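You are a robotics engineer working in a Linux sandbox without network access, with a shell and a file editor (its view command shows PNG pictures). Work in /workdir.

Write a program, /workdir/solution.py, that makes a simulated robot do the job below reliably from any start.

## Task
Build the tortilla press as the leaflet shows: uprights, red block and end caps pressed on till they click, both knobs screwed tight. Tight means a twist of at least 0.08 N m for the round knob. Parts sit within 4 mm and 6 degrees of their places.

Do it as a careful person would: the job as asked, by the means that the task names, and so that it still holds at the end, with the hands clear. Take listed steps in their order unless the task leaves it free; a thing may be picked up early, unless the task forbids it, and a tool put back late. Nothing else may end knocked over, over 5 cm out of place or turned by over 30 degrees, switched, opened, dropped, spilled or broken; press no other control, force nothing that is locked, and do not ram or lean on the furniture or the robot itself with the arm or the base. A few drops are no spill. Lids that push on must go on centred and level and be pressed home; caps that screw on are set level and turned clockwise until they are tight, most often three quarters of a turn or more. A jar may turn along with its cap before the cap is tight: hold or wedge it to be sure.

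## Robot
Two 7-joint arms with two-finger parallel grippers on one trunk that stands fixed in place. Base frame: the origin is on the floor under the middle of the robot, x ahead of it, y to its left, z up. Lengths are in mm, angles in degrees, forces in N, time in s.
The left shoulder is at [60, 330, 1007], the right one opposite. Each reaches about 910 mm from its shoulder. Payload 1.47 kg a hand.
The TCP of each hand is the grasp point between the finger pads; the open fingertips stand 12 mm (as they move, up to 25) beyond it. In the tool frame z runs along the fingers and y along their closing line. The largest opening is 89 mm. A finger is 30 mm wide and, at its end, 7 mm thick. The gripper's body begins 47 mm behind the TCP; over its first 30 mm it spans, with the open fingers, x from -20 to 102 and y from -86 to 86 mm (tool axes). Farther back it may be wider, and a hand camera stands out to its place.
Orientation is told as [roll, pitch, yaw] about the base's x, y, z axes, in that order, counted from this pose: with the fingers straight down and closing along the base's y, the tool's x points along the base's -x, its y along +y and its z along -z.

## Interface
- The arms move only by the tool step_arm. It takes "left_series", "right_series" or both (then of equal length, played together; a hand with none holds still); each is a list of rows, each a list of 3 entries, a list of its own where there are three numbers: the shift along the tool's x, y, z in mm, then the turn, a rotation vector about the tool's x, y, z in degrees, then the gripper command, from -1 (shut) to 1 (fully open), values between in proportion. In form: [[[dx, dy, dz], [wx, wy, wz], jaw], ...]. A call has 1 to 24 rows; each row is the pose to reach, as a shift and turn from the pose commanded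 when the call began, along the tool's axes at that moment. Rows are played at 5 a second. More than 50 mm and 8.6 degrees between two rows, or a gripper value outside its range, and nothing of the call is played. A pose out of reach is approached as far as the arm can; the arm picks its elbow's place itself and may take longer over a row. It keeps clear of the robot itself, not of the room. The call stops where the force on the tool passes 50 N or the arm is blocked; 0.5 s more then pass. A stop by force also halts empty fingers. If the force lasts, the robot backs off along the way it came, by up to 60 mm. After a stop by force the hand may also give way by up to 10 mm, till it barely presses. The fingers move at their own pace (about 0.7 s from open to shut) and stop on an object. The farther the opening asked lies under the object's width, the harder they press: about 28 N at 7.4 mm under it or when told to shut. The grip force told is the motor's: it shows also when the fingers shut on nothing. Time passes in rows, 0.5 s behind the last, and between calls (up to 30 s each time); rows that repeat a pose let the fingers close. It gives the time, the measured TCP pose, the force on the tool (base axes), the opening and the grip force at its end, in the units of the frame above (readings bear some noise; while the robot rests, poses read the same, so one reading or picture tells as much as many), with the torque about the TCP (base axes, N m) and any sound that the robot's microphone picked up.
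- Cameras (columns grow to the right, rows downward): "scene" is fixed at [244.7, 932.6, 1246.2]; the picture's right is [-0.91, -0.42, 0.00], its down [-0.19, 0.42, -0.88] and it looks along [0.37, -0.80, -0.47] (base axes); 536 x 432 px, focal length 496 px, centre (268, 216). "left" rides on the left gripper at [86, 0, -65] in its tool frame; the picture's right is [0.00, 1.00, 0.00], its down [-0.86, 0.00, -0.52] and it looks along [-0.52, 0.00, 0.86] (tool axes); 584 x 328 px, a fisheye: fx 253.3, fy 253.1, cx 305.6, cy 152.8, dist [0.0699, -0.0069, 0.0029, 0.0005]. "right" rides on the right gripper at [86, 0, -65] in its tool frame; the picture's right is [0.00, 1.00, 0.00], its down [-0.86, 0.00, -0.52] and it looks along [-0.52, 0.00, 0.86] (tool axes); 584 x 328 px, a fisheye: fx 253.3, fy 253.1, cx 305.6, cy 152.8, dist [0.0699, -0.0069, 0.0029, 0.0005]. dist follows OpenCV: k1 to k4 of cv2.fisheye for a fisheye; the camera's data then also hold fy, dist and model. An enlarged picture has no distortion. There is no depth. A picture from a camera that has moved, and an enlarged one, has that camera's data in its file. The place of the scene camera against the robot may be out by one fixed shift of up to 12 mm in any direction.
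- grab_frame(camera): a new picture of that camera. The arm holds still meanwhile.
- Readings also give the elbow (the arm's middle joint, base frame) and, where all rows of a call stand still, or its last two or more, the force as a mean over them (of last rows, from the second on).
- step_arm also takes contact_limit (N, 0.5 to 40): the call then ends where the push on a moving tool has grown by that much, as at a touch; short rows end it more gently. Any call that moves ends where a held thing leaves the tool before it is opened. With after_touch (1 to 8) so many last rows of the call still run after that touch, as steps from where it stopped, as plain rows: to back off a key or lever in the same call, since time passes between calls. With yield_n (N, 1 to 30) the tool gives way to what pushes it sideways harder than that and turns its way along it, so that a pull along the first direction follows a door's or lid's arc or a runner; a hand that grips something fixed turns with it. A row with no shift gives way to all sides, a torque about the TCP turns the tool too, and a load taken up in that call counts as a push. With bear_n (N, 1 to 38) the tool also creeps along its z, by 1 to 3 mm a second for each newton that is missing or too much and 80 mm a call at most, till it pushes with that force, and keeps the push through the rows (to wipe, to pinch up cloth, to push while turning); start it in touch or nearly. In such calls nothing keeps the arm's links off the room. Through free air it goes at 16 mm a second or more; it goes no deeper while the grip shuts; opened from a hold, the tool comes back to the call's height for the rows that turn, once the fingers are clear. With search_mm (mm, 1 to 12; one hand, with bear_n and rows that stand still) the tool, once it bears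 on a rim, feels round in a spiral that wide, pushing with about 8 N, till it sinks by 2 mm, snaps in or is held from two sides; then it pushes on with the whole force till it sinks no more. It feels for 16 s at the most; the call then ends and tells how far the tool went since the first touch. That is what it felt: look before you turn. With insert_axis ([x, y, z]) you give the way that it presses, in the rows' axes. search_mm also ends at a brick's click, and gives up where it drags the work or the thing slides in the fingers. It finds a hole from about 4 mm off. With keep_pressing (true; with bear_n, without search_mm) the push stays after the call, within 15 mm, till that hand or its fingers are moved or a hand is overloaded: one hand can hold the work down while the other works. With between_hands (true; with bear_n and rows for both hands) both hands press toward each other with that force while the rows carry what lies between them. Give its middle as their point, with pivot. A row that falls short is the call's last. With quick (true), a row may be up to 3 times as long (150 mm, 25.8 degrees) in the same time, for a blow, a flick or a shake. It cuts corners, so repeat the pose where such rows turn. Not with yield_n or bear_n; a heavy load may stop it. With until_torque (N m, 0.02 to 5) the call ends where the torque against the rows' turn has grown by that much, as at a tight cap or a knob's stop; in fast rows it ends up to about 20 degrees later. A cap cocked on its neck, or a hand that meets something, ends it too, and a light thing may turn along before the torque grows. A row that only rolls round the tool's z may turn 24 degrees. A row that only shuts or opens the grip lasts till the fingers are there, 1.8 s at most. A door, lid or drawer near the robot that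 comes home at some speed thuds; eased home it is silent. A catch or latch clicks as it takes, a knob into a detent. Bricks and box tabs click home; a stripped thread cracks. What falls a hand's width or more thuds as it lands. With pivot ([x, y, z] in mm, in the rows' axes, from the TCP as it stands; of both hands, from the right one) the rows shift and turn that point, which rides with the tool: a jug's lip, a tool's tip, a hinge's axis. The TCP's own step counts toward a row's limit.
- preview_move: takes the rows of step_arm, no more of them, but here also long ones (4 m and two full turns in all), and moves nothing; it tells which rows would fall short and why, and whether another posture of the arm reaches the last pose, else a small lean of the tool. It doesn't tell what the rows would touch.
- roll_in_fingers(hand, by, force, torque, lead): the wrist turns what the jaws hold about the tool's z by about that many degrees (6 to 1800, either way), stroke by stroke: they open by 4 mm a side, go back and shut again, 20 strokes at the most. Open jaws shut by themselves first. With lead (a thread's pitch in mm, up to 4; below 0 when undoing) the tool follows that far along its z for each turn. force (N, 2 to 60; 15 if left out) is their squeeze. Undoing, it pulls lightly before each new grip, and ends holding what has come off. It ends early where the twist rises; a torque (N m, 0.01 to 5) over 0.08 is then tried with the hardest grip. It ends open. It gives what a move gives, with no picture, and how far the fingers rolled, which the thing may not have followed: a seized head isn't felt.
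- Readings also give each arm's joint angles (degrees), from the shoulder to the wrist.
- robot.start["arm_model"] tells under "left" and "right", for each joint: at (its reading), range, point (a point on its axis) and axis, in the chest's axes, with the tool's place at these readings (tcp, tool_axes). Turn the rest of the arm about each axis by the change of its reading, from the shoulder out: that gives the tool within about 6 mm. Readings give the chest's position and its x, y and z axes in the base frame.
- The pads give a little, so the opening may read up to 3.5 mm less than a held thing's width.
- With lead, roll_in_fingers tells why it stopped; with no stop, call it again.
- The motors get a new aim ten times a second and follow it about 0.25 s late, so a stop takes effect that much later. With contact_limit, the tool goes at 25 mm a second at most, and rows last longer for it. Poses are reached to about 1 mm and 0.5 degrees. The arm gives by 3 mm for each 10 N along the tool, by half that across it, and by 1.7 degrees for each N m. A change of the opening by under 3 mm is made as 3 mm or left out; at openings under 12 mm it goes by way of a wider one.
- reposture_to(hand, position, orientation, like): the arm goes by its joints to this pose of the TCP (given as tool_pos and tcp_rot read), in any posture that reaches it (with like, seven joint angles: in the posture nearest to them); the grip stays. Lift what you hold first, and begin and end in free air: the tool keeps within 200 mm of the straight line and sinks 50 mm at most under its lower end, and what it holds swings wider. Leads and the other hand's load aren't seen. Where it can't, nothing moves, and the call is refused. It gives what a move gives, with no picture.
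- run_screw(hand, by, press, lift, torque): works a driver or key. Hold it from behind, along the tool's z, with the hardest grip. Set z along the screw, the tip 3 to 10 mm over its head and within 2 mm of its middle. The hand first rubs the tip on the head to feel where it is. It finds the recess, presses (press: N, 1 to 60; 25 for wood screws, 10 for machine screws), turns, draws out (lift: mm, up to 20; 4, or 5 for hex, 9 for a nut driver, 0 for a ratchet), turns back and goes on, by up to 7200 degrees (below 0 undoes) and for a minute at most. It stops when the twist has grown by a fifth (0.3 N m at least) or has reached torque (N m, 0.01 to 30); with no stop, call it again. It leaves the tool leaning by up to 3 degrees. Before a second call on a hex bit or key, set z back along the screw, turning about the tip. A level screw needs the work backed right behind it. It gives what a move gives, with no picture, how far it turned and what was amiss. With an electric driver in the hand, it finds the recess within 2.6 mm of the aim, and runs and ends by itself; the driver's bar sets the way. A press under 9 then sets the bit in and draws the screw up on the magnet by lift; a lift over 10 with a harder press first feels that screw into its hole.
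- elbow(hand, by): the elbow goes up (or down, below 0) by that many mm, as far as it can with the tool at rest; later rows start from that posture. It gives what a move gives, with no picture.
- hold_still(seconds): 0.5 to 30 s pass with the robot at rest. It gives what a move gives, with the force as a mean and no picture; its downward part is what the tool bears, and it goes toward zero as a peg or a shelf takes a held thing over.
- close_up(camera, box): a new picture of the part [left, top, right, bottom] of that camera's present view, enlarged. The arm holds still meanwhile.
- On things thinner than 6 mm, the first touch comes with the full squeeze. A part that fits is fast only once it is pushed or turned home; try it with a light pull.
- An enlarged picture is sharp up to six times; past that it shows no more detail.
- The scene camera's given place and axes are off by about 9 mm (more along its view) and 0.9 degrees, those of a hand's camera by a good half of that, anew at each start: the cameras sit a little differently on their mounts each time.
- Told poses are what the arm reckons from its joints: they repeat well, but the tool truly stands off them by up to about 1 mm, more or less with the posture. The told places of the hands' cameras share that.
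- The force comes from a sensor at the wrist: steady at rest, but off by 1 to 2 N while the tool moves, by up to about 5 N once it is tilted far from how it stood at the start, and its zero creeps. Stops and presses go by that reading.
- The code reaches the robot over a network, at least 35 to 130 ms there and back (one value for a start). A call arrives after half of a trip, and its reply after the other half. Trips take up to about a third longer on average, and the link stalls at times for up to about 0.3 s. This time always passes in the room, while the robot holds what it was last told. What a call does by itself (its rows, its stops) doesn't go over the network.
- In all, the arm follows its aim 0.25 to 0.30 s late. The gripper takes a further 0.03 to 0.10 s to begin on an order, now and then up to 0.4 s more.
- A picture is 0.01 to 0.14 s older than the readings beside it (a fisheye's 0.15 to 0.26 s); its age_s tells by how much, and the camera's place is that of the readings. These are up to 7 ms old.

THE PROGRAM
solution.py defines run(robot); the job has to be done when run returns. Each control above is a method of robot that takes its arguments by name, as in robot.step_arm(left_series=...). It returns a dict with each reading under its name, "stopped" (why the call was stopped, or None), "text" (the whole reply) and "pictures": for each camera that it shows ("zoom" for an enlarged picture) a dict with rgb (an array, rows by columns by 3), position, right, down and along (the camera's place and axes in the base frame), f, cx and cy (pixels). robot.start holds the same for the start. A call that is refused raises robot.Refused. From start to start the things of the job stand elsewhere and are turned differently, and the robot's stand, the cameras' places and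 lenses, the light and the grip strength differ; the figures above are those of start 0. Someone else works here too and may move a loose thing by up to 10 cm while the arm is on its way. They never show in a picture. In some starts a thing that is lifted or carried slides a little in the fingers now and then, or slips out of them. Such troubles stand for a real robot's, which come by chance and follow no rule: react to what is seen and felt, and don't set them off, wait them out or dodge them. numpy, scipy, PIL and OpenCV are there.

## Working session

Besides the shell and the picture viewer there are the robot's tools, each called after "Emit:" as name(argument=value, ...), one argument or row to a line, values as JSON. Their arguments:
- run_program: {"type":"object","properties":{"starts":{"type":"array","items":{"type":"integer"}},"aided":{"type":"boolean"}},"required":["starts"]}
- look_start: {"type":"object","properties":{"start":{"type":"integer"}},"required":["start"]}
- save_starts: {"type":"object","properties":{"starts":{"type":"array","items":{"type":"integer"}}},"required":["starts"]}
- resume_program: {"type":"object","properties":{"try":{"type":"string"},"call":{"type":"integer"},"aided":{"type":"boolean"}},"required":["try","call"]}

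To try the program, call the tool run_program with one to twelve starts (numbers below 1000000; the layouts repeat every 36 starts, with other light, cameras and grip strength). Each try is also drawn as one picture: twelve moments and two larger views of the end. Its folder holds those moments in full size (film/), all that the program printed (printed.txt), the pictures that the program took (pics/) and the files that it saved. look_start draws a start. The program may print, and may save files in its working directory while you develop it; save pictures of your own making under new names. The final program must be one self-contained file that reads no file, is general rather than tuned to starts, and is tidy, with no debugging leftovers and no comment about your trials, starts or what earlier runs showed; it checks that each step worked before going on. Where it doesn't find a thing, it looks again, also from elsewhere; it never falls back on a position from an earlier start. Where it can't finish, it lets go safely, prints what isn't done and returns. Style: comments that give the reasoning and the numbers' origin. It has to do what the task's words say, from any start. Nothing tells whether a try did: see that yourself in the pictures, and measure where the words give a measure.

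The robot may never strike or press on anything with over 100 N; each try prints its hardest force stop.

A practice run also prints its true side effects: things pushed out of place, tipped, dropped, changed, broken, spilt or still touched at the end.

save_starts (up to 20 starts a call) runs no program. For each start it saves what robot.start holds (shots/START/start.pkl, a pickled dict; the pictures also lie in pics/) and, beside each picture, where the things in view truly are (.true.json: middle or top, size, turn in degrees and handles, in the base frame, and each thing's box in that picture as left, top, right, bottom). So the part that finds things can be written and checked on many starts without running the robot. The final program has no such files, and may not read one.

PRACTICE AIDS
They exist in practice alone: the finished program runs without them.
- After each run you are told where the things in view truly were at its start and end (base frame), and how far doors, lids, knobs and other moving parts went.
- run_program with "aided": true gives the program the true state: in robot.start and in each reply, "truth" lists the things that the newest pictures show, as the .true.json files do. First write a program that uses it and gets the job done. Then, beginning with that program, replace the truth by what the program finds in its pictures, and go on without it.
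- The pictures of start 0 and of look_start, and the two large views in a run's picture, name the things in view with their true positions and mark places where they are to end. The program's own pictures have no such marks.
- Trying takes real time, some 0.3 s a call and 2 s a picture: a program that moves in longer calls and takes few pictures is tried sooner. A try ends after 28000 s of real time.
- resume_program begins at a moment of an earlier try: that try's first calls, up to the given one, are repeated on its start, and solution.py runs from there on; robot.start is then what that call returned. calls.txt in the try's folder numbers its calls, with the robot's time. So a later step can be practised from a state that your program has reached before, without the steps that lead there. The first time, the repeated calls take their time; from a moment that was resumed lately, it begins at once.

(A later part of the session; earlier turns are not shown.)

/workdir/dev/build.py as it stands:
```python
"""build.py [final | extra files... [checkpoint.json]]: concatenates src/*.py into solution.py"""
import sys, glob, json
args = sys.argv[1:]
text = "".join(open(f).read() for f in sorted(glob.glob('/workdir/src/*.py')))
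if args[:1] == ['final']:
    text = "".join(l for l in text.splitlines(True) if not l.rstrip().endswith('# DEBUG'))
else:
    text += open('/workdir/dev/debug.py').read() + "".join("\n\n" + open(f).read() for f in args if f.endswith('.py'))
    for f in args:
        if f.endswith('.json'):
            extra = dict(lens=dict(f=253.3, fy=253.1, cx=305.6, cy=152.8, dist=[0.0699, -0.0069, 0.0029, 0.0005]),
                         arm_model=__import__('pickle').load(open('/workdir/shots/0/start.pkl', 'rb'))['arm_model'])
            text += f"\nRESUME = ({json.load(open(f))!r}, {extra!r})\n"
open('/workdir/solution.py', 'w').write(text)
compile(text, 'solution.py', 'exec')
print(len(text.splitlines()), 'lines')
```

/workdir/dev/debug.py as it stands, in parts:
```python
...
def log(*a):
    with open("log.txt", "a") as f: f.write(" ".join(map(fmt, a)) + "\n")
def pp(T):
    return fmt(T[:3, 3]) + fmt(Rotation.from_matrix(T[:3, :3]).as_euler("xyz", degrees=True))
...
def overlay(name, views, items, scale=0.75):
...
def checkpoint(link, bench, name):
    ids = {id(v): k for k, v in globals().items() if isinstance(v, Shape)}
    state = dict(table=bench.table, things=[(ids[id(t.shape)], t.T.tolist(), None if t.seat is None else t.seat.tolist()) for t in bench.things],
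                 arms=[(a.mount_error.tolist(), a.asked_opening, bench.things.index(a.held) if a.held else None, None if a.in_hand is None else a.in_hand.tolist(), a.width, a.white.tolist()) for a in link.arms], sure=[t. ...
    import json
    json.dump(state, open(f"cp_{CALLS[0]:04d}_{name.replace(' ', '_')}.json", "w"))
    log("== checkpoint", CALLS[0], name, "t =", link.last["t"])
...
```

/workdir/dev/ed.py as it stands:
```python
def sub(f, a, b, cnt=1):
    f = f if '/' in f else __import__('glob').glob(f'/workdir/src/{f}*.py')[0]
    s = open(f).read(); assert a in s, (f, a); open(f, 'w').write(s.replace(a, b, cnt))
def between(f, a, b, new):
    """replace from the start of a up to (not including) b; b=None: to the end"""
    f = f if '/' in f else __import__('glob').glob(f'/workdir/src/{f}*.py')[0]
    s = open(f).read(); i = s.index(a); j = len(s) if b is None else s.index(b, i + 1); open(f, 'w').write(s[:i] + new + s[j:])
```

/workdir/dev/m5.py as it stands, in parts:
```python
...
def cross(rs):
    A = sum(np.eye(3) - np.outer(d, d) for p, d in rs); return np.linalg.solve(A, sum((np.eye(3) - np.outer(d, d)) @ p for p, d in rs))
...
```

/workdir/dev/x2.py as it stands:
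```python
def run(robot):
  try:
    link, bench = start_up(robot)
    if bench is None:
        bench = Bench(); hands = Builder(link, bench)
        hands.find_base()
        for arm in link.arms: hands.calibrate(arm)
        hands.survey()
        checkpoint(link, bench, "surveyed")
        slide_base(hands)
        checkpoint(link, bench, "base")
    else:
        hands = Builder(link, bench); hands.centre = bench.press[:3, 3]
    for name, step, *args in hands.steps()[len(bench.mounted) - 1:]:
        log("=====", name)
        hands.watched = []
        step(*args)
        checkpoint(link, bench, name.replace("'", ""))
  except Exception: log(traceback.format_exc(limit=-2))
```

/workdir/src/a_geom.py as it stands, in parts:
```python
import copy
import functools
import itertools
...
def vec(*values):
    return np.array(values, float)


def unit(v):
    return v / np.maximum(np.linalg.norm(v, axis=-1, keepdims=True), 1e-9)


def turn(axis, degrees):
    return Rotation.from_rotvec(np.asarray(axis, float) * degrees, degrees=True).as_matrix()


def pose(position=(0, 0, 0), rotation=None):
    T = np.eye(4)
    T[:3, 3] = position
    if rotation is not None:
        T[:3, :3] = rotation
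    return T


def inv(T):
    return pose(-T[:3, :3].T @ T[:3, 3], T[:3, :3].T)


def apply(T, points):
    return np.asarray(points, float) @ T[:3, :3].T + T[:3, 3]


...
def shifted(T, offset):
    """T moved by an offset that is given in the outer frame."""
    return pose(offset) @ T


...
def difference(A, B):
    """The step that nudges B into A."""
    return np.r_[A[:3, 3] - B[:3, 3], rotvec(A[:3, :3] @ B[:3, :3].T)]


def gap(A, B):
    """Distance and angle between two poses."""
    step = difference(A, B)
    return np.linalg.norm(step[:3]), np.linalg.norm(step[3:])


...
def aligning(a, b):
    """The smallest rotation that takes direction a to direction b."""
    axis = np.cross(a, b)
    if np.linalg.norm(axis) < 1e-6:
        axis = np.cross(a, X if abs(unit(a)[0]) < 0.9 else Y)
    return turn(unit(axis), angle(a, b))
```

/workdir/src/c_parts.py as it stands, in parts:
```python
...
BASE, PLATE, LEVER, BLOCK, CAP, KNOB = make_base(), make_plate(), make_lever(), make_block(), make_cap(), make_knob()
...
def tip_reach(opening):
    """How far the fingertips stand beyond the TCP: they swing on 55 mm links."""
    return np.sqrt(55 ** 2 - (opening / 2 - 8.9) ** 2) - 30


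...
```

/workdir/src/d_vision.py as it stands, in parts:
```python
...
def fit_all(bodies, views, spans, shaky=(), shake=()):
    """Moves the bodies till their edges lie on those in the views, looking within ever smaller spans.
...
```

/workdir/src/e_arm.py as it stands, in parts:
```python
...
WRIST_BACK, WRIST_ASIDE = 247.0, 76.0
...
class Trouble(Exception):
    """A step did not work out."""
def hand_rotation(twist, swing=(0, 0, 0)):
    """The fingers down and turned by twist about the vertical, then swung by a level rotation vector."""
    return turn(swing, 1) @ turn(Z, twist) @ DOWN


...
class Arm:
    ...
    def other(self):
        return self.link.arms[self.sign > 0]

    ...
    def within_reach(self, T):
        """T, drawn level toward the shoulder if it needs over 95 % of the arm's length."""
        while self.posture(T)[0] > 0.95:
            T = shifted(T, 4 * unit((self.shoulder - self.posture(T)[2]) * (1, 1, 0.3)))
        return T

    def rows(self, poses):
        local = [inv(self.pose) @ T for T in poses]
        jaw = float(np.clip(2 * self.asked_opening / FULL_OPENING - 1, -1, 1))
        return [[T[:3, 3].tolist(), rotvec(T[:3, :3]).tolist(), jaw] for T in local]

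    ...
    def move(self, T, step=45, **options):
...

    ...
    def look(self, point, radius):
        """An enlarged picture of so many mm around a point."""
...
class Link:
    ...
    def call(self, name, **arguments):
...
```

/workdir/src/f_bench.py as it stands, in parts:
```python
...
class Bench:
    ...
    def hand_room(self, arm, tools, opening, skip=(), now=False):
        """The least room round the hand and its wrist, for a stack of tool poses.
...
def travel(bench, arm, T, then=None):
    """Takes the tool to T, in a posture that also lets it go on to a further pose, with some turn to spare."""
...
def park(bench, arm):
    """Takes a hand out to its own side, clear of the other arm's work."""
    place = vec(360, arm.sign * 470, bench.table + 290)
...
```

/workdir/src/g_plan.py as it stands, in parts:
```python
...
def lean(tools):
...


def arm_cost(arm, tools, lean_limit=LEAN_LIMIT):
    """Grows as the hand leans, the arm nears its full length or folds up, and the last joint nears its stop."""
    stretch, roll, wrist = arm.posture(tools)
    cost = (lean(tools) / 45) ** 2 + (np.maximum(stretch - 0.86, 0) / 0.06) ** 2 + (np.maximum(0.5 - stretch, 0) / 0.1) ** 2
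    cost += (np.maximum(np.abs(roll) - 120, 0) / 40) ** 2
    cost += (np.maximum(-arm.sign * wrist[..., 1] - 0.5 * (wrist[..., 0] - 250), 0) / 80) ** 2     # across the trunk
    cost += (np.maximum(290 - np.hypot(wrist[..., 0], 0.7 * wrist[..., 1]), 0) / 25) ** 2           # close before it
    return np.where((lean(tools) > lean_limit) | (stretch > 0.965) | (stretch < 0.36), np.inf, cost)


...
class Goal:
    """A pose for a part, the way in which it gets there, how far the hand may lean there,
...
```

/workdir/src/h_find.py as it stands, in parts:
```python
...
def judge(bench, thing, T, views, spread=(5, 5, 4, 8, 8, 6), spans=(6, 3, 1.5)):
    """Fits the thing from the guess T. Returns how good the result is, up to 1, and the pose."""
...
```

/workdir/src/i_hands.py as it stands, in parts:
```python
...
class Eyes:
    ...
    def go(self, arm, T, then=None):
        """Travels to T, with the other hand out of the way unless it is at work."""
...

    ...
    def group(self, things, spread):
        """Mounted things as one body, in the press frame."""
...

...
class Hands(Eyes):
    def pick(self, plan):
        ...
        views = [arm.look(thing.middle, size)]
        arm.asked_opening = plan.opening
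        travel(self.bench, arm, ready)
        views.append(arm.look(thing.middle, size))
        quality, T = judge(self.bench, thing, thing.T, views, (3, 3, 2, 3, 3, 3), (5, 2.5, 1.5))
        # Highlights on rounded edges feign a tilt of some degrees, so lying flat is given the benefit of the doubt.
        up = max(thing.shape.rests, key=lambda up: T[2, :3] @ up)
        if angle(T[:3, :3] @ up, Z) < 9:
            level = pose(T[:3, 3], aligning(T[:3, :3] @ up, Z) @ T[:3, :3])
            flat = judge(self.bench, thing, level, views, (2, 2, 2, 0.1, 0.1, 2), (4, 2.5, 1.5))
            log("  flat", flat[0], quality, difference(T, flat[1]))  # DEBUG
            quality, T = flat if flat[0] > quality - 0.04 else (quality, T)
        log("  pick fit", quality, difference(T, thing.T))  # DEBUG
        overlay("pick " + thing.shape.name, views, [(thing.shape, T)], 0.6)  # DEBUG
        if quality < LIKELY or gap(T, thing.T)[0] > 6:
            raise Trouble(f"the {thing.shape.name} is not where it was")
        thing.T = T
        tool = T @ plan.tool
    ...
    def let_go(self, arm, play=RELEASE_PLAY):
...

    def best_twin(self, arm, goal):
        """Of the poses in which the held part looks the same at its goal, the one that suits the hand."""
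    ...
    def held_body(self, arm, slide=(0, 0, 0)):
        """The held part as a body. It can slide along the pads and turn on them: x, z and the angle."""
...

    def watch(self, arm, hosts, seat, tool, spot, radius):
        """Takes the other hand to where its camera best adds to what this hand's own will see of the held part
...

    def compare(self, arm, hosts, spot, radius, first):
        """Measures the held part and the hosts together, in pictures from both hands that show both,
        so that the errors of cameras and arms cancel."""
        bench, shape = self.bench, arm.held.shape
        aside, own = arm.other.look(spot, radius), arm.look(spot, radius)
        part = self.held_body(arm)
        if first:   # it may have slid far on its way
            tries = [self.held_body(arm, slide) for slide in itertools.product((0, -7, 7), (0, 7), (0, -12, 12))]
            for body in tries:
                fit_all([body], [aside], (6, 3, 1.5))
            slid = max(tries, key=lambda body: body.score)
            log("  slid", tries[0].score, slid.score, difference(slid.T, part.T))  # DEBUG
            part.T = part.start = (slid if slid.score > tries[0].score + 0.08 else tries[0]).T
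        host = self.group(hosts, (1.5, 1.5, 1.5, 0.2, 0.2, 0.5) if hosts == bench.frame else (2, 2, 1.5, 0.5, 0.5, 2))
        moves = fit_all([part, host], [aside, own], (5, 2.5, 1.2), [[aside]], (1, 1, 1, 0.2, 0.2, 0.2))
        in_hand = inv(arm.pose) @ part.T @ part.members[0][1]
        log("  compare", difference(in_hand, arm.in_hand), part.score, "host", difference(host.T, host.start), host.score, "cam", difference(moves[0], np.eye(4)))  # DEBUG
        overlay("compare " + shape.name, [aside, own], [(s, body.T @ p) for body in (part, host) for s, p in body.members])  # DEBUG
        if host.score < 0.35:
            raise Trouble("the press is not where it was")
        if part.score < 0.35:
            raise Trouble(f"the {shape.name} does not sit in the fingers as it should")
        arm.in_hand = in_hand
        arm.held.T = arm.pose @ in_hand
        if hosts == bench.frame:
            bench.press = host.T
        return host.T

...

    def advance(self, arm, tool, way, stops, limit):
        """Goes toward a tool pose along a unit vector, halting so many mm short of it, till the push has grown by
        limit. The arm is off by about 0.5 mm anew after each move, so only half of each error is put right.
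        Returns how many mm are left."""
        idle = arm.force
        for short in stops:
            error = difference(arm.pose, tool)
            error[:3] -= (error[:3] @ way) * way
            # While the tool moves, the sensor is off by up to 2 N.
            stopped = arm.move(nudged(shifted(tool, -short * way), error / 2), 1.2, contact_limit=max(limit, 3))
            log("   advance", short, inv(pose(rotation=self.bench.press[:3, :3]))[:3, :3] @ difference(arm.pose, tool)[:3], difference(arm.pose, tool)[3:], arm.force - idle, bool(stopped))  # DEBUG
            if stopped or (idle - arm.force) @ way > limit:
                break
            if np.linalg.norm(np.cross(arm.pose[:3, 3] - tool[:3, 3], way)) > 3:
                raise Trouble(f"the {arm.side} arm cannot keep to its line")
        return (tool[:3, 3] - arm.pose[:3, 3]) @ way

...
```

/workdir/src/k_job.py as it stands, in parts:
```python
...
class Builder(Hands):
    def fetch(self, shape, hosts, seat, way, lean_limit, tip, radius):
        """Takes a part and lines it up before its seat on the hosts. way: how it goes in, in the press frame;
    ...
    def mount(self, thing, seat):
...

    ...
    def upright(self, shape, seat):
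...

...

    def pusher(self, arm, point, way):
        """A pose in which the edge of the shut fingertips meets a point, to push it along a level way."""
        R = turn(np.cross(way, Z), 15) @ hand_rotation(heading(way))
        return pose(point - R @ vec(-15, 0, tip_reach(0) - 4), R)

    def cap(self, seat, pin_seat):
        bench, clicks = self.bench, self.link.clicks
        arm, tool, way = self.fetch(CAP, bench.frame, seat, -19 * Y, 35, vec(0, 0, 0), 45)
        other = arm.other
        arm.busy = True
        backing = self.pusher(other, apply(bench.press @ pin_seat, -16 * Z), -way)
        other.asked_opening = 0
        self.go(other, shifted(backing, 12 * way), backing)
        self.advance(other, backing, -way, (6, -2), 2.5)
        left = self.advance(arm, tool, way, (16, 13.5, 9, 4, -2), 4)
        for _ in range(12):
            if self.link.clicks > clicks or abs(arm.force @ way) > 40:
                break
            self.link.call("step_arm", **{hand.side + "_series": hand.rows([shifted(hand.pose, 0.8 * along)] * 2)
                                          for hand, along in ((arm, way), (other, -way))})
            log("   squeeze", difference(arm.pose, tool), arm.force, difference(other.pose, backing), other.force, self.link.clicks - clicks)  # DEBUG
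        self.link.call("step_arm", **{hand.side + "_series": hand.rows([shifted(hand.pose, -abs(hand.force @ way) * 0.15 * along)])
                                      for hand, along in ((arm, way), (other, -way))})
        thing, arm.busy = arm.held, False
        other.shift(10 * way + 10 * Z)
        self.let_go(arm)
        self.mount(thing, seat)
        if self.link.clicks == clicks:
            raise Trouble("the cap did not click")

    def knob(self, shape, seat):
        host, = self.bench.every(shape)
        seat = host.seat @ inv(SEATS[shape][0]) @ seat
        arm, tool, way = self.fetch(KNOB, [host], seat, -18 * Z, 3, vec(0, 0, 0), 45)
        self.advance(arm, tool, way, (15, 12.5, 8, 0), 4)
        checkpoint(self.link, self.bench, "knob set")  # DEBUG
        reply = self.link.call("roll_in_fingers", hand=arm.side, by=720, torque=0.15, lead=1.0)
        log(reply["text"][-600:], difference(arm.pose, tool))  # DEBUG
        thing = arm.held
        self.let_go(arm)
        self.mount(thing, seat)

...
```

```bash
cd /workdir && cat > /tmp/e1.py <<'EOF'
exec(open('/workdir/dev/ed.py').read())
sub('g', """    return np.where((lean(tools) > lean_limit) | (stretch > 0.965)""", """    if arm.other.busy:  # seen from above, the two arms have to stay apart from the shoulders to the hands
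        def outline(arm, tools):
            hub = tools[..., :2, 3] - WRIST_BACK * tools[..., :2, 2]
            return hub[..., None, :] + np.linspace(0, 0.7, 6)[:, None] * (arm.shoulder[:2] - hub)[..., None, :]

        apart = np.linalg.norm(outline(arm, tools)[..., None, :] - outline(arm.other, arm.other.pose), axis=-1).min((-1, -2))
        cost += (np.maximum(210 - apart, 0) / 20) ** 2
    return np.where((lean(tools) > lean_limit) | (stretch > 0.965)""")
EOF
python3 /tmp/e1.py && python3 dev/build.py dev/x2.py runs/018_start7/cp_0608_the_red_block.json
```

```text
2241 lines
```

Emit:
resume_program(
  try="018_start7",
  call=608,
)

```text
start 7: the program ran to its end; ended at 1180 s after 185 calls; force stops 0; side effects: press hinge cap is still touched; picture: runs/020_start7/film.png
truly, at the start (base frame, mm): press base middle [640.0, 4.0, 757.0], turned 75.0 degrees; press plate middle [707.0, 443.0, 769.0], turned -179.0 degrees; press lever middle [599.0, -425.0, 768.0], turned 166.0 degrees; long pin middle [643.0, -267.0, 760.0], turned -90.0 degrees; short pin middle [637.0, -321.0, 760.0], turned -90.0 degrees; short cheek middle [725.0, 322.0, 759.0], turned 148.0 degrees; short cheek middle [487.0, 255.0, 759.0], turned -108.0 degrees; tall post middle [833.0, -278.0, 755.0], turned 132.0 degrees; tall post middle [772.0, -201.0, 749.0], turned -105.0 degrees; pressure block middle [730.0, 248.0, 769.0], turned 0.0 degrees; red end cap middle [518.0, -267.0, 760.0], turned -90.0 degrees; red end cap middle [519.0, -321.0, 760.0], turned -90.0 degrees; round knob middle [480.0, 317.0, 766.0], turned -150.0 degrees; round knob middle [560.0, 474.0, 756.0], turned -70.0 degrees; press plate board middle [640.0, 335.0, 750.0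], turned -90.0 degrees; press lever board middle [635.0, -355.0, 750.0], turned -90.0 degrees
truly, at the end (base frame, mm): press base middle [567.0, -18.0, 757.0], turned -83.0 degrees; press plate middle [567.0, 4.0, 793.0], turned -83.0 degrees; press lever middle [566.0, -10.0, 851.0], turned -83.0 degrees; long pin middle [553.0, 85.0, 800.0], turned -83.0 degrees; short pin middle [577.0, -122.0, 845.0], turned -83.0 degrees; short cheek middle [523.0, 83.0, 786.0], turned 97.0 degrees; short cheek middle [587.0, 90.0, 786.0], turned 97.0 degrees; tall post middle [554.0, -125.0, 808.0], turned 97.0 degrees; tall post middle [604.0, -119.0, 808.0], turned 97.0 degrees; pressure block middle [568.0, -4.0, 816.0], turned -84.0 degrees; red end cap middle [641.0, -115.0, 846.0], turned -84.0 degrees; red end cap middle [519.0, -321.0, 760.0], turned -90.0 degrees; round knob middle [480.0, 317.0, 766.0], turned -150.0 degrees; round knob middle [560.0, 474.0, 756.0], turned -70.0 degrees; press lever board middle [635.0, -355.0, 750.0], turned -90.0 degrees; press leaflet middle [932.0, -18.0, 873.0], turned -91.0 degrees
```

```bash
cd /workdir && dev/lg 020 7 90
```

```text
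===== the lever
unwind right [-10.7 -29.8 -11.7 133.8 -5.7 75.6 -99.2] False
inspect lever 2 0.74 [599 -425.3 763.7][1 0.3 165.9] (0.78 2.04)
plan lever right 1.31 [599 -424.9 788.4][179 -0.3 -14.1] 46.00 True
unwind right [72.4 76.1 -103.7 119.6 72.7 79.7 175.3] False
 flat 0.80 0.82 [2 -0.6 0.3 0 1.5 0.1]
 pick fit 0.80 [-1.4 0.7 -3.7 1 0.1 -0.1]
 grip 30.00 30 [-0.1 0.4 -0.1 0.2 0 -0.1]
== checkpoint 639 taken lever t = 971.00
 watch (1.99 4.42 140 68) [2.9 2.5 1.6 1.3 1.7 2.6]
 slid 0.77 0.77 [0 1.1 3.4 -0.3 0.2 0.2]
 compare [0 0.2 -2.8 0.3 0.6 -0.2] 0.84 host [-0.2 -1.6 -2.1 0 0 0.9] 0.69 cam [0.2 -0.7 -0.9 0.3 -0.1 0.2]
 compare [1.2 -0.4 -0.7 0.5 -0.5 0.2] 0.88 host [0.1 -1.1 1.4 0.1 0.1 0.3] 0.75 cam [0.3 -0.5 -0.7 0 -0.2 0.1]
 compare [-2.4 0 -0.1 0.3 -0.1 0] 0.90 host [0.3 -2.4 -0.1 -0.1 0 -0.1] 0.77 cam [-0.4 -0.1 -0.3 -0.1 -0.3 0.1]
 advance 36 [-0.6 0.9 36.6] [0.2 0.1 0] [0.2 0.9 0] False
 advance 33 [0.5 0 32.4] [0.3 0.1 0] [-0.3 0.1 -0.1] False
 advance 30 [0.3 0.4 30.1] [-0.1 0.3 -0.1] [-0.2 0 -0.3] False
 advance 27 [-0.2 -0.3 26.9] [-0.1 0.3 -0.1] [-0.1 0 -0.3] False
 advance 16 [-0.4 -0.4 15.9] [-0.3 -0.1 0] [-0.1 0.1 -0.2] False
 advance 6 [0.3 -0.4 6.2] [-0.1 -0.3 0.3] [-0.2 0 -0.1] False
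 advance 2.50 [-0.4 0 2.4] [0.2 0.2 0.2] [0.1 0.1 -0.2] False
 advance -3 [-0.5 0.1 1.9] [0.1 0.1 0.2] [0.1 -0.1 1.3] True
 press [0.4 4.3 1.7 0.1 -0.1 -0.4] 0.81
 measure lever 0.84 [-6.5 0 72.5][-1.9 0.9 0.4]
hinge off by [1 0.8 -0.4]
== checkpoint 679 the lever t = 1023.30
===== the short pin
unwind right [10.7 20.7 -14.4 112.6 25.5 39.5 113.9] False
inspect short pin 2 0.71 [604.6 -321.5 760.2][106.6 -88.4 73.7] (0.72 3.07)
plan short pin right 5.34 [581.1 -321 781.7][178.4 -14.5 0.7] 36.00 True
 flat 0.73 0.73 [-0.4 -0.1 -1.5 -0.3 -2 0.1]
 pick fit 0.73 [0 0.3 -0.1 1.5 -0.5 -0.2]
 grip 19.90 20 [0 0.6 0.1 0.1 0.4 0.2]
== checkpoint 704 taken short pin t = 1056.00
 watch (0.90 1.29 80 68) [0.5 0.3 1.5 2.1 1.9 0.3]
 slid 0.72 0.72 [-0.4 0 1.2 0.1 0 -0.4]
 compare [0 0 -1.2 0.1 -0.1 0.8] 0.77 host [0.3 0 0.2 0 -0.1 -0.1] 0.77 cam [0.5 -0.5 -0.3 -0.1 0 0]
 compare [0.3 -0.1 0 0.1 0.2 -0.1] 0.80 host [-0.1 0.4 0.4 0 0 0.2] 0.81 cam [0.7 -0.4 -0.7 0 -0.1 0]
 advance 84.00 [0.3 -83.3 0.3] [0 -0.1 0.3] [-0.4 0 -0.1] False
 advance 81.50 [0 -82 0] [-0.1 0 -0.1] [-0.3 0.1 0.1] False
 advance 76.00 [0.2 -75.5 -0.4] [-0.1 0 -0.1] [-0.3 0.2 -0.1] False
 advance 66.00 [-0.4 -65.8 -0.4] [0 -0.1 -0.2] [-0.5 -0.2 0.4] False
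 advance 54.00 [-0.1 -54.1 -0.4] [-0.1 0 0.3] [-0.2 -0.1 0.1] False
 advance 42.00 [-0.2 -42.9 -0.3] [-0.1 0 0.3] [-0.3 -0.4 -0.4] False
 advance 30.00 [0.9 -29.6 0.3] [0.4 -0.1 -0.1] [-0.4 0.2 -0.3] False
 advance 18.00 [0.1 -18 0.3] [-0.1 0.1 -0.1] [-0.3 0.2 0] False
 advance 6.00 [-0.2 -6.2 0.1] [-0.1 0.1 -0.1] [-0.5 -0.2 0.7] False
 advance -1 [-0.5 -1 0.1] [-0.1 0.1 -0.1] [-1 -0.1 0.3] True
== checkpoint 730 the short pin t = 1096.80
===== the short pin's cap
unwind right [14.5 6.4 -7.6 137.3 23.6 26 121.8] False
inspect cap 2 0.86 [509.7 -267.8 760.9][-158.4 -89.3 -21.3] (0.32 2.28)
inspect cap 2 0.85 [509.9 -321.7 760.9][-178.4 -89 -1.8] (11.62 179.95)
plan cap right 2.42 [531.9 -267.7 779.1][-179.7 0.7 0.3] 36.00 True
travel: short (0.31 0.41) [-78.9 53.7 101.7 129.1 -54.1 76.2 48.9]
unwind right [-78.9 53.7 101.7 129.1 -54.1 76.2 48.9] False
 flat 0.97 0.99 [-0.4 0 0.2 0.2 2.4 -0.1]
 pick fit 0.97 [0.5 0.2 0 -0.3 -0.6 -0.1]
 grip 19.90 20 [0.2 0.3 0.3 -0.1 0 0.1]
== checkpoint 768 taken cap t = 1153.30
 watch (1.04 3.19 140 50) [1.9 2.9 1.3 2.1 1.5 2.6]
 slid 0.88 0.88 [-0.6 -0.3 -0.3 -0.1 0.7 0.5]
 compare [0.5 0.1 -0.8 0 -1.4 -0.4] 0.85 host [0.1 -0.5 -0.1 0.1 -0.1 -0.2] 0.89 cam [0.8 0.6 -0.5 -0.1 0 0.1]
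 compare [0.2 -0.5 0.2 0.3 0.9 0] 0.87 host [0.5 0.3 -0.1 0 -0.2 -0.1] 0.89 cam [1.1 0.4 -1 -0.2 0.1 0.2]
unwind left [-76.2 -39.3 38.4 131.9 23.3 81.7 91.8] False
reposture refused [498.7 -131.3 981][-180 15 -173.4] [49.7 32.4 0.2 92.8 -17.2 47.7 -112.7]
reposture refused [498.7 -131.3 981][-180 15 -173.4] [49.7 32.4 0.2 92.8 -17.2 47.7 -112.7]
Traceback (most recent call last):
 File "solution.py", line 1480, in go
 travel(self.bench, arm, T, then)
 File "solution.py", line 1022, in travel
 raise Trouble(f"the {arm.side} hand finds no way to its place")
<run_path>.Trouble: the left hand finds no way to its place
```

```bash
cd /workdir && cat > /tmp/e1.py <<'EOF'
exec(open('/workdir/dev/ed.py').read())
sub('i', "flat = judge(self.bench, thing, level, views, (2, 2, 2, 0.1, 0.1, 2), (4, 2.5, 1.5))", "flat = judge(self.bench, thing, level, views, (2, 2, 0.3, 0.1, 0.1, 2), (4, 2.5, 1.5))")
sub('i', "            level = pose(T[:3, 3], aligning(T[:3, :3] @ up, Z) @ T[:3, :3])\n", "            level = pose(np.r_[T[:2, 3], thing.T[2, 3]], aligning(T[:3, :3] @ up, Z) @ T[:3, :3])\n")
between('i', "    def compare(", "    def advance(", '''    def compare(self, arm, hosts, spot, radius, gripped):
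        """Measures the held part and the hosts together, in pictures from both hands that show both, so that the
        errors of cameras and arms cancel. gripped: how the part sat at first. Returns the hosts' press frame."""
        bench, shape = self.bench, arm.held.shape
        aside, own = arm.other.look(spot, radius), arm.look(spot, radius)
        before, arm.in_hand = arm.in_hand, gripped
        tries = [self.held_body(arm, slide) for slide in itertools.product((0, -7, 7), (0, 7), (0, -12, 12))]
        for body in tries:
            fit_all([body], [aside], (6, 3, 1.5))
        slid, part = max(tries, key=lambda body: body.score), self.held_body(arm)
        log("  slid", tries[0].score, slid.score, difference(slid.T, part.T))  # DEBUG
        part.T = tries[0].T
        if slid.score > part.score + 0.08:
            part.T = part.start = slid.T
        host = self.group(hosts, (1.2, 1.2, 1.2, 0.2, 0.2, 0.4) if hosts == bench.frame else (2, 2, 1.2, 0.5, 0.5, 2))
        moves = fit_all([part, host], [aside, own], (5, 2.5, 1.2), [[aside]], (1, 1, 1, 0.2, 0.2, 0.2))
        in_hand = inv(arm.pose) @ part.T @ part.members[0][1]
        log("  compare", difference(in_hand, gripped), part.score, "host", difference(host.T, host.start), host.score, "cam", difference(moves[0], np.eye(4)))  # DEBUG
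        overlay("compare " + shape.name, [aside, own], [(s, body.T @ p) for body in (part, host) for s, p in body.members])  # DEBUG
        if host.score < 0.35:
            raise Trouble("the press is not where it was")
        if part.score < 0.35:
            raise Trouble(f"the {shape.name} does not sit in the fingers as it should")
        arm.in_hand, arm.held.T = in_hand, arm.pose @ in_hand
        return host.T

    def line_up(self, arm, hosts, seat, way, lean_limit, tip, radius):
        """Brings the held part to the start of its way in. Returns the tool's pose for the part at its seat."""
        frame, gripped = self.bench.press, arm.in_hand
        seat = seat @ self.best_twin(arm, Goal(frame @ seat, frame[:3, :3] @ way, lean_limit))
        spot = apply(frame, apply(seat, tip) - way + 4 * unit(way))

        def tool(back=0):
            return frame @ shifted(seat, -back * way) @ inv(arm.in_hand)

        # It is first checked from 45 mm higher, where neither a slide nor a moved press does harm.
        self.go(arm, arm.within_reach(shifted(tool(1), 45 * Z)), tool())
        arm.busy = True
        self.watch(arm, hosts, seat, tool(1), spot, radius)
        frame = self.compare(arm, hosts, spot + 25 * Z, radius + 25, gripped)
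        for _ in range(3):
            before = tool()
            travel(self.bench, arm, tool(1), tool())
            frame = self.compare(arm, hosts, spot, radius, gripped)
            if max(gap(tool(), before)) < 2:
                break
        park(self.bench, arm.other)
        arm.busy = False
        return tool()

''')
sub('i', "        before, arm.in_hand = arm.in_hand, gripped\n", "        arm.in_hand = gripped\n")
sub('i', "        if slid.score > part.score + 0.08:", "        if slid.score > tries[0].score + 0.08:")
between('k', "    def pusher(", "    def knob(", '''    def pusher(self, arm, point, way):
        """Takes a hand with shut fingertips near a point, to push it along a level way. Returns the pose at the touch."""
        tools = []
        for twist, bearing, tilt in itertools.product(range(0, 360, 30), range(-75, 76, 15), (15, 25, 35, 45, 55)):
            R = hand_rotation(twist, tilt * np.cross(turn(Z, bearing) @ way, Z))
            ahead = R.T @ way
            # The tips are 30 x 14 mm. A corner of them touches, or the whole of an edge that lies square to the way.
            touch = np.r_[(15, 7) * np.tanh(6 * ahead[:2]), tip_reach(0)]
            depth = np.abs(ahead[:2]) @ (15, 7) - ahead[:2] @ touch[:2]
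            tools.append(pose(point - R @ touch - depth * way, R))
        tools = np.array(tools)
        room = self.bench.hand_room(arm, pose(-8 * way) @ tools, 0)
        costs = arm_cost(arm, tools) + np.where(room > 5, 0, np.inf) + 0.3 / np.maximum(tools[:, :3, 2] @ way, 0.01)
        arm.asked_opening = 0
        for k in np.argsort(costs)[:20:4]:
            log("  pusher", costs[k], pp(tools[k]), room[k])  # DEBUG
            with contextlib.suppress(Trouble):
                if np.isfinite(costs[k]):
                    self.go(arm, shifted(tools[k], -16 * way), tools[k])
                    return tools[k]
        raise Trouble(f"the {arm.side} hand cannot get there to push")

    def squeeze(self, arm, way, idle):
        """Pushes along a way in steps of 1 mm till there is a click, while the other hand holds against it.
        idle: the forces that both hands read when free."""
        hands, ways, clicks = (arm, arm.other), (way, -way), self.link.clicks

        def pushes():
            return [(free - hand.force) @ along for hand, along, free in zip(hands, ways, idle)]

        def step(lengths):
            self.link.call("step_arm", **{hand.side + "_series": hand.rows([shifted(hand.pose, length * along)] * 2)
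                                          for hand, along, length in zip(hands, ways, lengths)})
            log("   squeeze", np.array(lengths), np.array(pushes()), arm.pose[:3, 3], arm.other.pose[:3, 3], self.link.clicks - clicks)  # DEBUG

        for _ in range(24):
            push, hold = pushes()
            if self.link.clicks > clicks or push > 40:      # push fits take up to about 35 N
                break
            # An arm gives by about 0.2 mm for each N. Holding with 3 N more keeps the pin's head on its upright.
            step((1, np.clip(0.2 * (push + 3 - hold) + 0.5 * (push > 4), -1.5, 1.5)))
        step([-0.15 * max(push - 2, 0) for push in pushes()])

    def cap(self, seat, pin_seat):
        bench, clicks = self.bench, self.link.clicks
        arm, tool, way = self.fetch(CAP, bench.frame, seat, -19 * Y, 20, vec(0, 0, 0), 45)
        other, arm.busy = arm.other, True
        backing = self.pusher(other, apply(bench.press @ pin_seat, -16 * Z), -way)
        idle = arm.force, other.force
        self.advance(other, backing, -way, (8, -3), 2.5)
        checkpoint(self.link, self.bench, "backed")  # DEBUG
        left = self.advance(arm, tool, way, (16, 13.5, 9, 4, -2), 4)
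        self.squeeze(arm, way, idle)
        thing, arm.busy = arm.held, False
        other.move(shifted(other.pose, 12 * way) @ pose((0, 0, -25)))
        self.let_go(arm)
        self.mount(thing, seat)
        if self.link.clicks == clicks:
            raise Trouble("the cap did not click")

''')
sub('a', "import copy\n", "import contextlib\nimport copy\n")
EOF
python3 /tmp/e1.py && python3 dev/build.py dev/x2.py runs/020_start7/cp_0768_taken_cap.json
```

```text
2268 lines
```

Emit:
resume_program(
  try="020_start7",
  call=768,
)

```text
start 7: the program ran to its end; ended at 1363 s after 174 calls; force stops 0; side effects: press plate knob is still touched; picture: runs/021_start7/film.png
truly, at the start (base frame, mm): press base middle [640.0, 4.0, 757.0], turned 75.0 degrees; press plate middle [707.0, 443.0, 769.0], turned -179.0 degrees; press lever middle [599.0, -425.0, 768.0], turned 166.0 degrees; long pin middle [643.0, -267.0, 760.0], turned -90.0 degrees; short pin middle [637.0, -321.0, 760.0], turned -90.0 degrees; short cheek middle [725.0, 322.0, 759.0], turned 148.0 degrees; short cheek middle [487.0, 255.0, 759.0], turned -108.0 degrees; tall post middle [833.0, -278.0, 755.0], turned 132.0 degrees; tall post middle [772.0, -201.0, 749.0], turned -105.0 degrees; pressure block middle [730.0, 248.0, 769.0], turned 0.0 degrees; red end cap middle [518.0, -267.0, 760.0], turned -90.0 degrees; red end cap middle [519.0, -321.0, 760.0], turned -90.0 degrees; round knob middle [480.0, 317.0, 766.0], turned -150.0 degrees; round knob middle [560.0, 474.0, 756.0], turned -70.0 degrees; press plate board middle [640.0, 335.0, 750.0], turned -90.0 degrees; press lever board middle [635.0, -355.0, 750.0], turned -90.0 degrees
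truly, at the end (base frame, mm): press base middle [560.0, -20.0, 757.0], turned -83.0 degrees; press plate middle [559.0, 2.0, 793.0], turned -82.0 degrees; press lever middle [558.0, -11.0, 851.0], turned -83.0 degrees; long pin middle [544.0, 84.0, 800.0], turned -83.0 degrees; short pin middle [570.0, -124.0, 845.0], turned -83.0 degrees; short cheek middle [515.0, 80.0, 786.0], turned 97.0 degrees; short cheek middle [578.0, 88.0, 786.0], turned 97.0 degrees; tall post middle [548.0, -127.0, 808.0], turned 97.0 degrees; tall post middle [598.0, -121.0, 808.0], turned 97.0 degrees; pressure block middle [560.0, -5.0, 816.0], turned -84.0 degrees; red end cap middle [616.0, -118.0, 845.0], turned -83.0 degrees; red end cap middle [597.0, 90.0, 800.0], turned -84.0 degrees; round knob middle [554.0, 98.0, 941.0], turned -149.0 degrees; round knob middle [560.0, 474.0, 756.0], turned -70.0 degrees; cork rest middle [730.0, 248.0, 758.0], turned -90.0 degrees; press plate board middle [640.0, 335.0, 750.0], turned -90.0 degrees
```

```bash
cd /workdir && dev/lg 021 7 110 200
```

```text
===== the short pin's cap
== checkpoint 768 taken cap t = 1153.30
 watch (1.04 3.04 140 50) [1.9 2.9 1.3 2.1 1.5 2.6]
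 slid 0.87 0.87 [-0.7 -0.2 0.3 0 1.3 0.1]
 compare [0.3 -0.1 -1.6 0.2 -1.9 0] 0.84 host [0.1 -0.5 -0.2 0 -0.1 -0.2] 0.90 cam [0.7 0.5 -0.3 -0.1 0 0.1]
 slid 0.90 0.90 [-0.6 -0.3 0.5 0 -0.4 0.4]
 compare [0.9 -0.5 -1.7 0.2 -0.7 -0.1] 0.85 host [0.6 0 -0.1 -0.1 -0.1 -0.1] 0.89 cam [1.3 0.5 -0.9 -0.2 0.1 0.2]
 pusher 1.77 [507.1 -112.3 853.1][-159.6 -41 -67.7] 9.90
unwind left [-77 -40.3 38.6 132.8 24.4 81.6 90.7] False
 advance 8 [-0.3 -7.9 0.3] [0 0.1 -0.1] [0.5 -0.2 0] False
 advance -3 [0.6 1.4 0.1] [0 0.1 -0.3] [-2.2 -0.9 0.1] False
== checkpoint 790 backed t = 1181.90
 advance 16 [0.4 16.1 -0.6] [0 -0.3 -0.3] [0.1 0 0.1] False
 advance 13.50 [0.1 13.2 0.4] [0 -0.3 0.1] [0.1 0.1 0.1] False
 advance 9 [0.2 9.3 0.3] [0 -0.3 0.2] [-0.1 0.5 0] False
 advance 4 [-0.5 3.7 0.4] [0 -0.4 0.2] [0.4 0.4 0.2] False
 advance -2 [-0.6 2.3 0.5] [0.3 -0.2 -0.3] [1.4 0.5 0] True
 squeeze [1 0.6] [2.7 2.8] [636.6 -114.8 863.7] [507.8 -113.3 852.8] 0
 squeeze [1 0.6] [3.5 3.3] [636.2 -115.1 863.9] [507.6 -113.4 852.7] 0
 squeeze [1 0.7] [4.8 4.8] [635.7 -115.3 864.2] [507.1 -113.9 852.7] 0
 squeeze [1 1.1] [7.1 5.7] [635.5 -115.8 864.3] [507.1 -113.7 852.7] 0
 squeeze [1 1.4] [9.4 7.1] [635.4 -115.8 864.7] [507.4 -113.7 852.6] 0
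 squeeze [1 1.5] [11.3 9.1] [635.3 -115.6 865.3] [507.8 -113.6 852.7] 0
 squeeze [1 1.5] [14.3 11.2] [635.2 -115.7 865.6] [508 -113.7 852.7] 0
 squeeze [1 1.5] [14.1 13.6] [635.2 -115.7 865.8] [508.1 -113.7 852.7] 0
 squeeze [1 1.2] [17.9 16.1] [635.2 -115.7 866.1] [508.2 -113.6 852.7] 0
 squeeze [1 1.5] [21 18.4] [635.1 -115.7 866.2] [508.3 -113.5 852.7] 0
 squeeze [1 1.5] [23.3 20.1] [635.1 -115.8 866.2] [508.4 -113.7 852.6] 0
 squeeze [1 1.5] [26.6 22.8] [634.9 -116.3 866.2] [508.4 -113.9 852.6] 0
 squeeze [1 1.5] [27 24] [634.1 -117.3 866] [508.9 -114.1 852.9] 1
 squeeze [-3.8 -3.3] [18.1 19.8] [634.3 -117.2 865.8] [508.9 -114.1 852.9] 1
== checkpoint 812 the short pins cap t = 1207.00
===== the long pin's cap
plan cap right 3.99 [525.8 -321.8 784.7][-180 -14 -0.2] 36.00 True
 flat 0.98 0.96 [-0.9 0 -1.8 0 0.1 0]
 pick fit 0.98 [0.2 0.1 -0.4 0 -1 0.3]
 grip 19.90 20 [-0.3 0.1 -0.4 0.1 0.2 0.2]
== checkpoint 826 taken cap t = 1225.60
 watch (1.15 2.78 160 68) [1 2.9 1.3 2.5 1.5 2.2]
 slid 0.87 0.87 [-0.3 -0.1 1 0.1 0.1 0.3]
 compare [-0.5 -0.3 0.4 0 1 -0.1] 0.89 host [-3.4 -2.1 -1.5 -0.2 0.1 -1.3] 0.86 cam [0 -0.9 -0.3 0.2 0.1 0.1]
 slid 0.94 0.94 [-0.5 -0.1 0.8 0 0.3 0.1]
 compare [-0.7 0 0.5 0 1 0] 0.94 host [-3.1 -2.3 -0.9 -0.2 0.1 -1] 0.80 cam [-0.2 -0.8 0.2 0.1 0.1 0.1]
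 pusher 1.93 [476.2 95.5 813][-165.4 -32.2 -64.2] 9.93
unwind left [23.1 -38.2 -36.7 132.6 -21.9 80.2 126.3] False
 pusher 2.02 [472.8 88.6 814][174.3 -34.6 -28.2] 10.44
unwind left [43 -20.3 -13.5 149.5 2.9 15.7 -33.6] False
 pusher 2.22 [476.4 81.7 821.6][147.2 13 56.1] 10.24
unwind left [41.9 -20.1 -11.1 149.5 3.7 15.6 -3.1] False
reposture refused [460.5 79.8 981][147.2 13 56.1] [34.9 7.8 0.9 140.1 99.3 9.9 -0.8]
 pusher 2.23 [474.7 92.9 813.2][-157.2 -27.3 -65.6] 10.07
unwind left [41.9 -20.1 -11.2 149.5 3.7 15.6 -3.2] False
 pusher 2.31 [479.5 82 823.8][149.1 34.5 80.2] 9.73
unwind left [16.8 -20.5 15.3 149.7 -0.6 15.6 -26.8] False
 advance 8 [-0.4 -7.9 -0.6] [0.4 0 0.2] [-0.3 0.1 0.2] False
 advance -3 [-0.9 1.5 -0.3] [-0.1 0.4 -0.2] [-1.8 0.1 0.2] True
== checkpoint 872 backed t = 1268.80
 advance 16 [0.4 16.1 -0.8] [0 0.2 -0.2] [0.1 -0.3 0] False
 advance 13.50 [0 13.7 0.3] [0 0.2 -0.2] [0 -0.1 0.1] False
 advance 9 [0.5 8.3 -0.1] [0 0.1 0.3] [0.2 -0.4 -0.1] False
 advance 4 [0 4.6 -0.3] [0 0.1 0.3] [-0.1 -0.7 0.1] False
 advance -2 [0.4 2 0.3] [0.1 -0.3 -0.3] [1.2 -0.1 0.2] True
 squeeze [1 0.5] [2.3 2.6] [612 90.2 824.7] [479.7 82.5 823.4] 0
 squeeze [1 0.5] [3.9 3.6] [611.8 90.1 825.3] [479.9 82.6 823.2] 0
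 squeeze [1 0.7] [4 5.1] [611.9 90.1 825.6] [480.2 82.5 823.2] 0
 squeeze [1 0.4] [5.4 5.1] [611.5 89.7 825.9] [480.2 82.5 823.1] 0
 squeeze [1 1.2] [7.8 8] [611.4 89.2 826.3] [480.5 82.5 823.1] 0
 squeeze [1 1.1] [9.3 9.3] [611.4 88.8 826.4] [480.6 82.6 823] 0
 squeeze [1 1.1] [11 10.8] [611.3 88.8 826.4] [480.7 82.4 822.9] 0
 squeeze [1 1.1] [14 13.3] [611.2 88.6 826.5] [481.1 82.4 822.6] 0
 squeeze [1 1.2] [15.4 13.4] [611.1 88.6 826.5] [481.1 82.4 822.7] 0
 squeeze [1 1.5] [18 16.2] [611 88.5 826.6] [481.3 82.5 822.5] 0
 squeeze [1 1.5] [19.4 19] [611 88.4 826.6] [481.7 82.5 822.5] 0
 squeeze [1 1.2] [22.8 21.2] [610.9 88.3 826.6] [482.1 82.5 822.7] 0
 squeeze [1 1.4] [26.3 23.5] [610.9 88.4 826.9] [482.3 82.5 822.7] 0
 squeeze [1 1.5] [27.8 26.3] [610.9 88.4 826.9] [482.5 82.5 822.7] 0
 squeeze [1 1.4] [29.7 27.2] [611.2 86.8 826.8] [483.3 81.4 822.5] 1
 squeeze [-4.2 -3.8] [19.2 19.8] [611.3 87.3 826.3] [483.3 81.4 822.4] 1
== checkpoint 896 the long pins cap t = 1296.40
===== the lever's knob
inspect knob 2 0.88 [559.7 473.5 740.2][0.4 -0.5 8.4] (1.34 19.30)
unwind left [-143.3 -33.1 118.1 117.8 56.5 53.5 77.4] False
inspect knob 2 0.86 [480 316.3 750.1][-0.2 0 21.8] (1.43 6.56)
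plan knob left 1.83 [480 316.4 787.7][179.8 0 21.8] 46.00 True
unwind left [90.2 -86.9 -81.1 139 -82.7 78.7 -175.1] False
 flat 0.86 0.85 [-0.6 -0.3 -0.1 -0.7 1.6 -3.6]
 pick fit 0.86 [0 0.6 0.5 0.2 0.1 -0.6]
 grip 29.60 30 [0.4 -0.1 0.2 -0.1 -0.1 -0.1]
== checkpoint 934 taken knob t = 1353.40
 watch (1.29 1.48 240 68) [0.9 0.5 1.1 1.3 0.9 2.9]
 slid 0.86 0.86 [0 -0.1 0.6 0 -0.6 0]
 compare [-0.9 -0.2 0.6 -0.1 0.8 0] 0.85 host [2.7 -0.1 -1.8 -0.2 0.4 1.9] 0.22 cam [0.7 -0.7 0.5 0.1 0.1 -0.1]
Traceback (most recent call last):
 File "solution.py", line 1825, in line_up
 frame = self.compare(arm, hosts, spot + 25 * Z, radius + 25, gripped)
 File "solution.py", line 1806, in compare
 raise Trouble("the press is not where it was")
<run_path>.Trouble: the press is not where it was
```

```bash
cd /workdir && grep "^#8[3-6]\|^#78" runs/021_start7/calls_log.txt | grep -v "close_up\|hold_still" | sed 's/F=.*q=/q=/' | cut -c1-520 | tail -38 | head -30
```

```text
#786 t=1176.0 reposture_to {'hand': 'left', 'position': [491.22, -114.18, 980.98], 'orientation': [-20.39, 41.03, 112.3], 'like': [57.37, 26.38, -4.76, 126.93, 28.34, -19.15, -36.67]} l p=[492.0, -114.5, 981.0] r=[-20.3, 40.9, 112.3] q=[88, 11, -43, 126, -1, 1, -10]
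#787 t=1176.0 preview_move {'left_series': 6} || every row is in reach
#788 t=1177.2 step_arm {'left_series': 3} l p=[491.2, -114.5, 852.9] r=[-20.3, 41.0, 112.3] q=[67, 27, -20, 129, 3, -18, -11]
#789 t=1179.3 step_arm {'left_series': 7, 'contact_limit': 3} l p=[499.2, -112.9, 853.4] r=[-20.3, 41.0, 112.3] q=[65, 27, -19, 128, 2, -18, -11]
#830 t=1236.7 step_arm {'left_series': 22} l p=[524.5, 179.1, 918.3] r=[-0.3, -29.8, -45.1] q=[52, -7, -36, 141, 31, 21, 123]
#831 t=1237.5 step_arm {'left_series': 1} l p=[526.1, 177.7, 880.2] r=[0.2, -29.9, -44.8] q=[56, 0, -37, 141, 49, 17, 109]
#835 t=1238.5 preview_move {'right_series': 5} || every row is in reach
#836 t=1240.0 step_arm {'right_series': 2} r p=[629.2, 91.8, 823.8] r=[0.1, 13.7, -174.4] q=[34, 48, 7, 74, -17, 48, 42]
#840 t=1241.2 preview_move {'left_series': 15} || every row is in reach
#841 t=1245.3 step_arm {'left_series': 15} l p=[359.8, 470.9, 1030.0] r=[0.0, -0.2, -50.3] q=[23, -38, -37, 133, -22, 80, 126]
#842 t=1245.3 preview_move {'left_series': 24} || left hand would fall short: row 17, 18, 19, 20, 21, 22, 23, 24 (row 17: joint 7 at its end (1 is at the shoulder); short by 9.0 mm and 108.0 degrees; another posture of the arm reaches the last pose)
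#843 t=1245.3 preview_move {'left_series': 24} || left hand would fall short: row 12, 13, 14, 15, 16, 17, 18, 19, 20, 21, 22, 23, 24 (row 12: joint 7 at its end (1 is at the shoulder); short by 34.0 mm and 15.0 degrees; another posture of the arm reaches the last pose)
#844 t=1247.2 step_arm {'left_series': 1} l p=[360.0, 470.4, 1029.9] r=[0.0, -0.1, -50.3] q=[23, -38, -37, 133, -22, 80, 126]
#845 t=1251.1 reposture_to {'hand': 'left', 'position': [460.34, 93.58, 980.98], 'orientation': [-14.59, 32.17, 115.77], 'like': [21.99, 11.18, -0.38, 154.24, -26.83, -21.4, -10.27]} l p=[461.1, 93.4, 981.1] r=[-14.5, 32.2, 115.8] q=[43, -20, -14, 150, 3, 16, -34]
#846 t=1251.1 preview_move {'left_series': 13} || left hand would fall short: row 7, 8, 9, 10, 11, 12, 13 (row 7: the arm would meet the other arm; short by 29.0 mm and 0.0 degrees; another posture of the arm reaches the last pose)
#847 t=1251.1 preview_move {'left_series': 24} || left hand would fall short: row 3, 4, 5, 6, 7, 8, 9, 10, 11, 12, 22, 23, 24 (row 3: the arm would meet the other arm; short by 1.0 mm and 16.0 degrees; another posture of the arm reaches the last pose)
#848 t=1251.1 preview_move {'left_series': 16} || left hand would fall short: row 3, 4, 5, 6, 7, 8, 10, 11, 12, 13, 14, 15, 16 (row 3: the arm would meet the other arm; short by 1.0 mm and 3.0 degrees; another posture of the arm reaches the last pose)
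#849 t=1251.1 preview_move {'left_series': 24} || left hand would fall short: row 3, 4, 5, 6, 7, 8, 9, 10, 11, 12, 13, 14, 15, 16, 17, 18, 19, 20, 21, 22, 23, 24 (row 3: the arm would meet the other arm; short by 1.0 mm and 22.0 degrees; another posture of the arm reaches the last pose)
#850 t=1252.5 step_arm {'left_series': 1} l p=[460.9, 93.1, 981.3] r=[-14.5, 32.2, 115.8] q=[43, -20, -13, 150, 3, 16, -34]
#851 t=1254.0 reposture_to {'hand': 'left', 'position': [456.93, 86.67, 980.98], 'orientation': [5.69, 34.59, 151.77], 'like': [23.67, 10.86, -0.11, 154.49, -23.77, -21.1, 18.46]} l p=[457.4, 86.2, 981.0] r=[5.9, 34.5, 151.8] q=[42, -20, -11, 150, 4, 16, -3]
#852 t=1254.0 preview_move {'left_series': 16} || left hand would fall short: row 2, 3, 4, 5, 6, 7, 10, 11, 12, 13, 14, 15, 16 (row 2: the arm would meet the other arm; short by 31.0 mm and 0.0 degrees; another posture of the arm reaches the last pose)
#853 t=1254.0 preview_move {'left_series': 24} || left hand would fall short: row 2, 3, 4, 5, 6, 7, 8, 9, 10, 11, 12, 13, 14, 15, 16, 17, 18, 19, 20, 22, 23, 24 (row 2: the arm would meet the other arm; short by 31.0 mm and 11.0 degrees; another posture of the arm reaches the last pose)
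#854 t=1254.0 preview_move {'left_series': 24} || left hand would fall short: row 2, 3, 4, 5, 6, 7, 8, 9, 10, 11, 12, 13, 14, 15, 16, 17, 18, 19, 20, 21, 22, 23, 24 (row 2: the arm would meet the other arm; short by 31.0 mm and 0.0 degrees; another posture of the arm reaches the last pose)
#855 t=1254.0 preview_move {'left_series': 24} || left hand would fall short: row 2, 3, 4, 5, 6, 7, 8, 9, 10, 11, 12, 13, 14, 15, 16, 17, 18, 19, 20, 21, 22, 23, 24 (row 2: the arm would meet the other arm; short by 60.0 mm and 0.0 degrees; another posture of the arm reaches the last pose)
#856 t=1255.4 step_arm {'left_series': 1} l p=[457.3, 86.5, 981.0] r=[5.9, 34.5, 151.7] q=[42, -20, -11, 150, 4, 16, -3]
#857 t=1255.4 preview_move {'left_series': 24} || left hand would fall short: row 2, 3, 4, 5, 6, 7, 8, 9, 10, 11, 12, 13, 14, 15, 16, 17, 18, 19, 20, 21, 22, 23, 24 (row 2: the arm would meet the other arm; short by 31.0 mm and 0.0 degrees; another posture of the arm reaches the last pose)
#858 t=1255.4 preview_move {'left_series': 24} || left hand would fall short: row 2, 3, 4, 5, 6, 7, 8, 9, 10, 11, 12, 13, 14, 15, 16, 17, 18, 19, 20, 21, 22, 23, 24 (row 2: the arm would meet the other arm; short by 60.0 mm and 0.0 degrees; another posture of the arm reaches the last pose)
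#859 t=1255.4 preview_move {'left_series': 16} || left hand would fall short: row 2, 3, 4, 5, 6, 7, 10, 11, 12, 13, 14, 15, 16 (row 2: the arm would meet the other arm; short by 31.0 mm and 0.0 degrees; another posture of the arm reaches the last pose)
#860 t=1255.4 preview_move {'left_series': 24} || left hand would fall short: row 2, 3, 4, 5, 6, 7, 8, 9, 10, 11, 12, 13, 14, 15, 16, 17, 18, 19, 20, 22, 23, 24 (row 2: the arm would meet the other arm; short by 31.0 mm and 5.0 degrees; another posture of the arm reaches the last pose)
#861 t=1256.8 step_arm {'left_series': 1} l p=[457.3, 86.5, 981.0] r=[5.9, 34.5, 151.7] q=[42, -20, -11, 150, 4, 16, -3]
```

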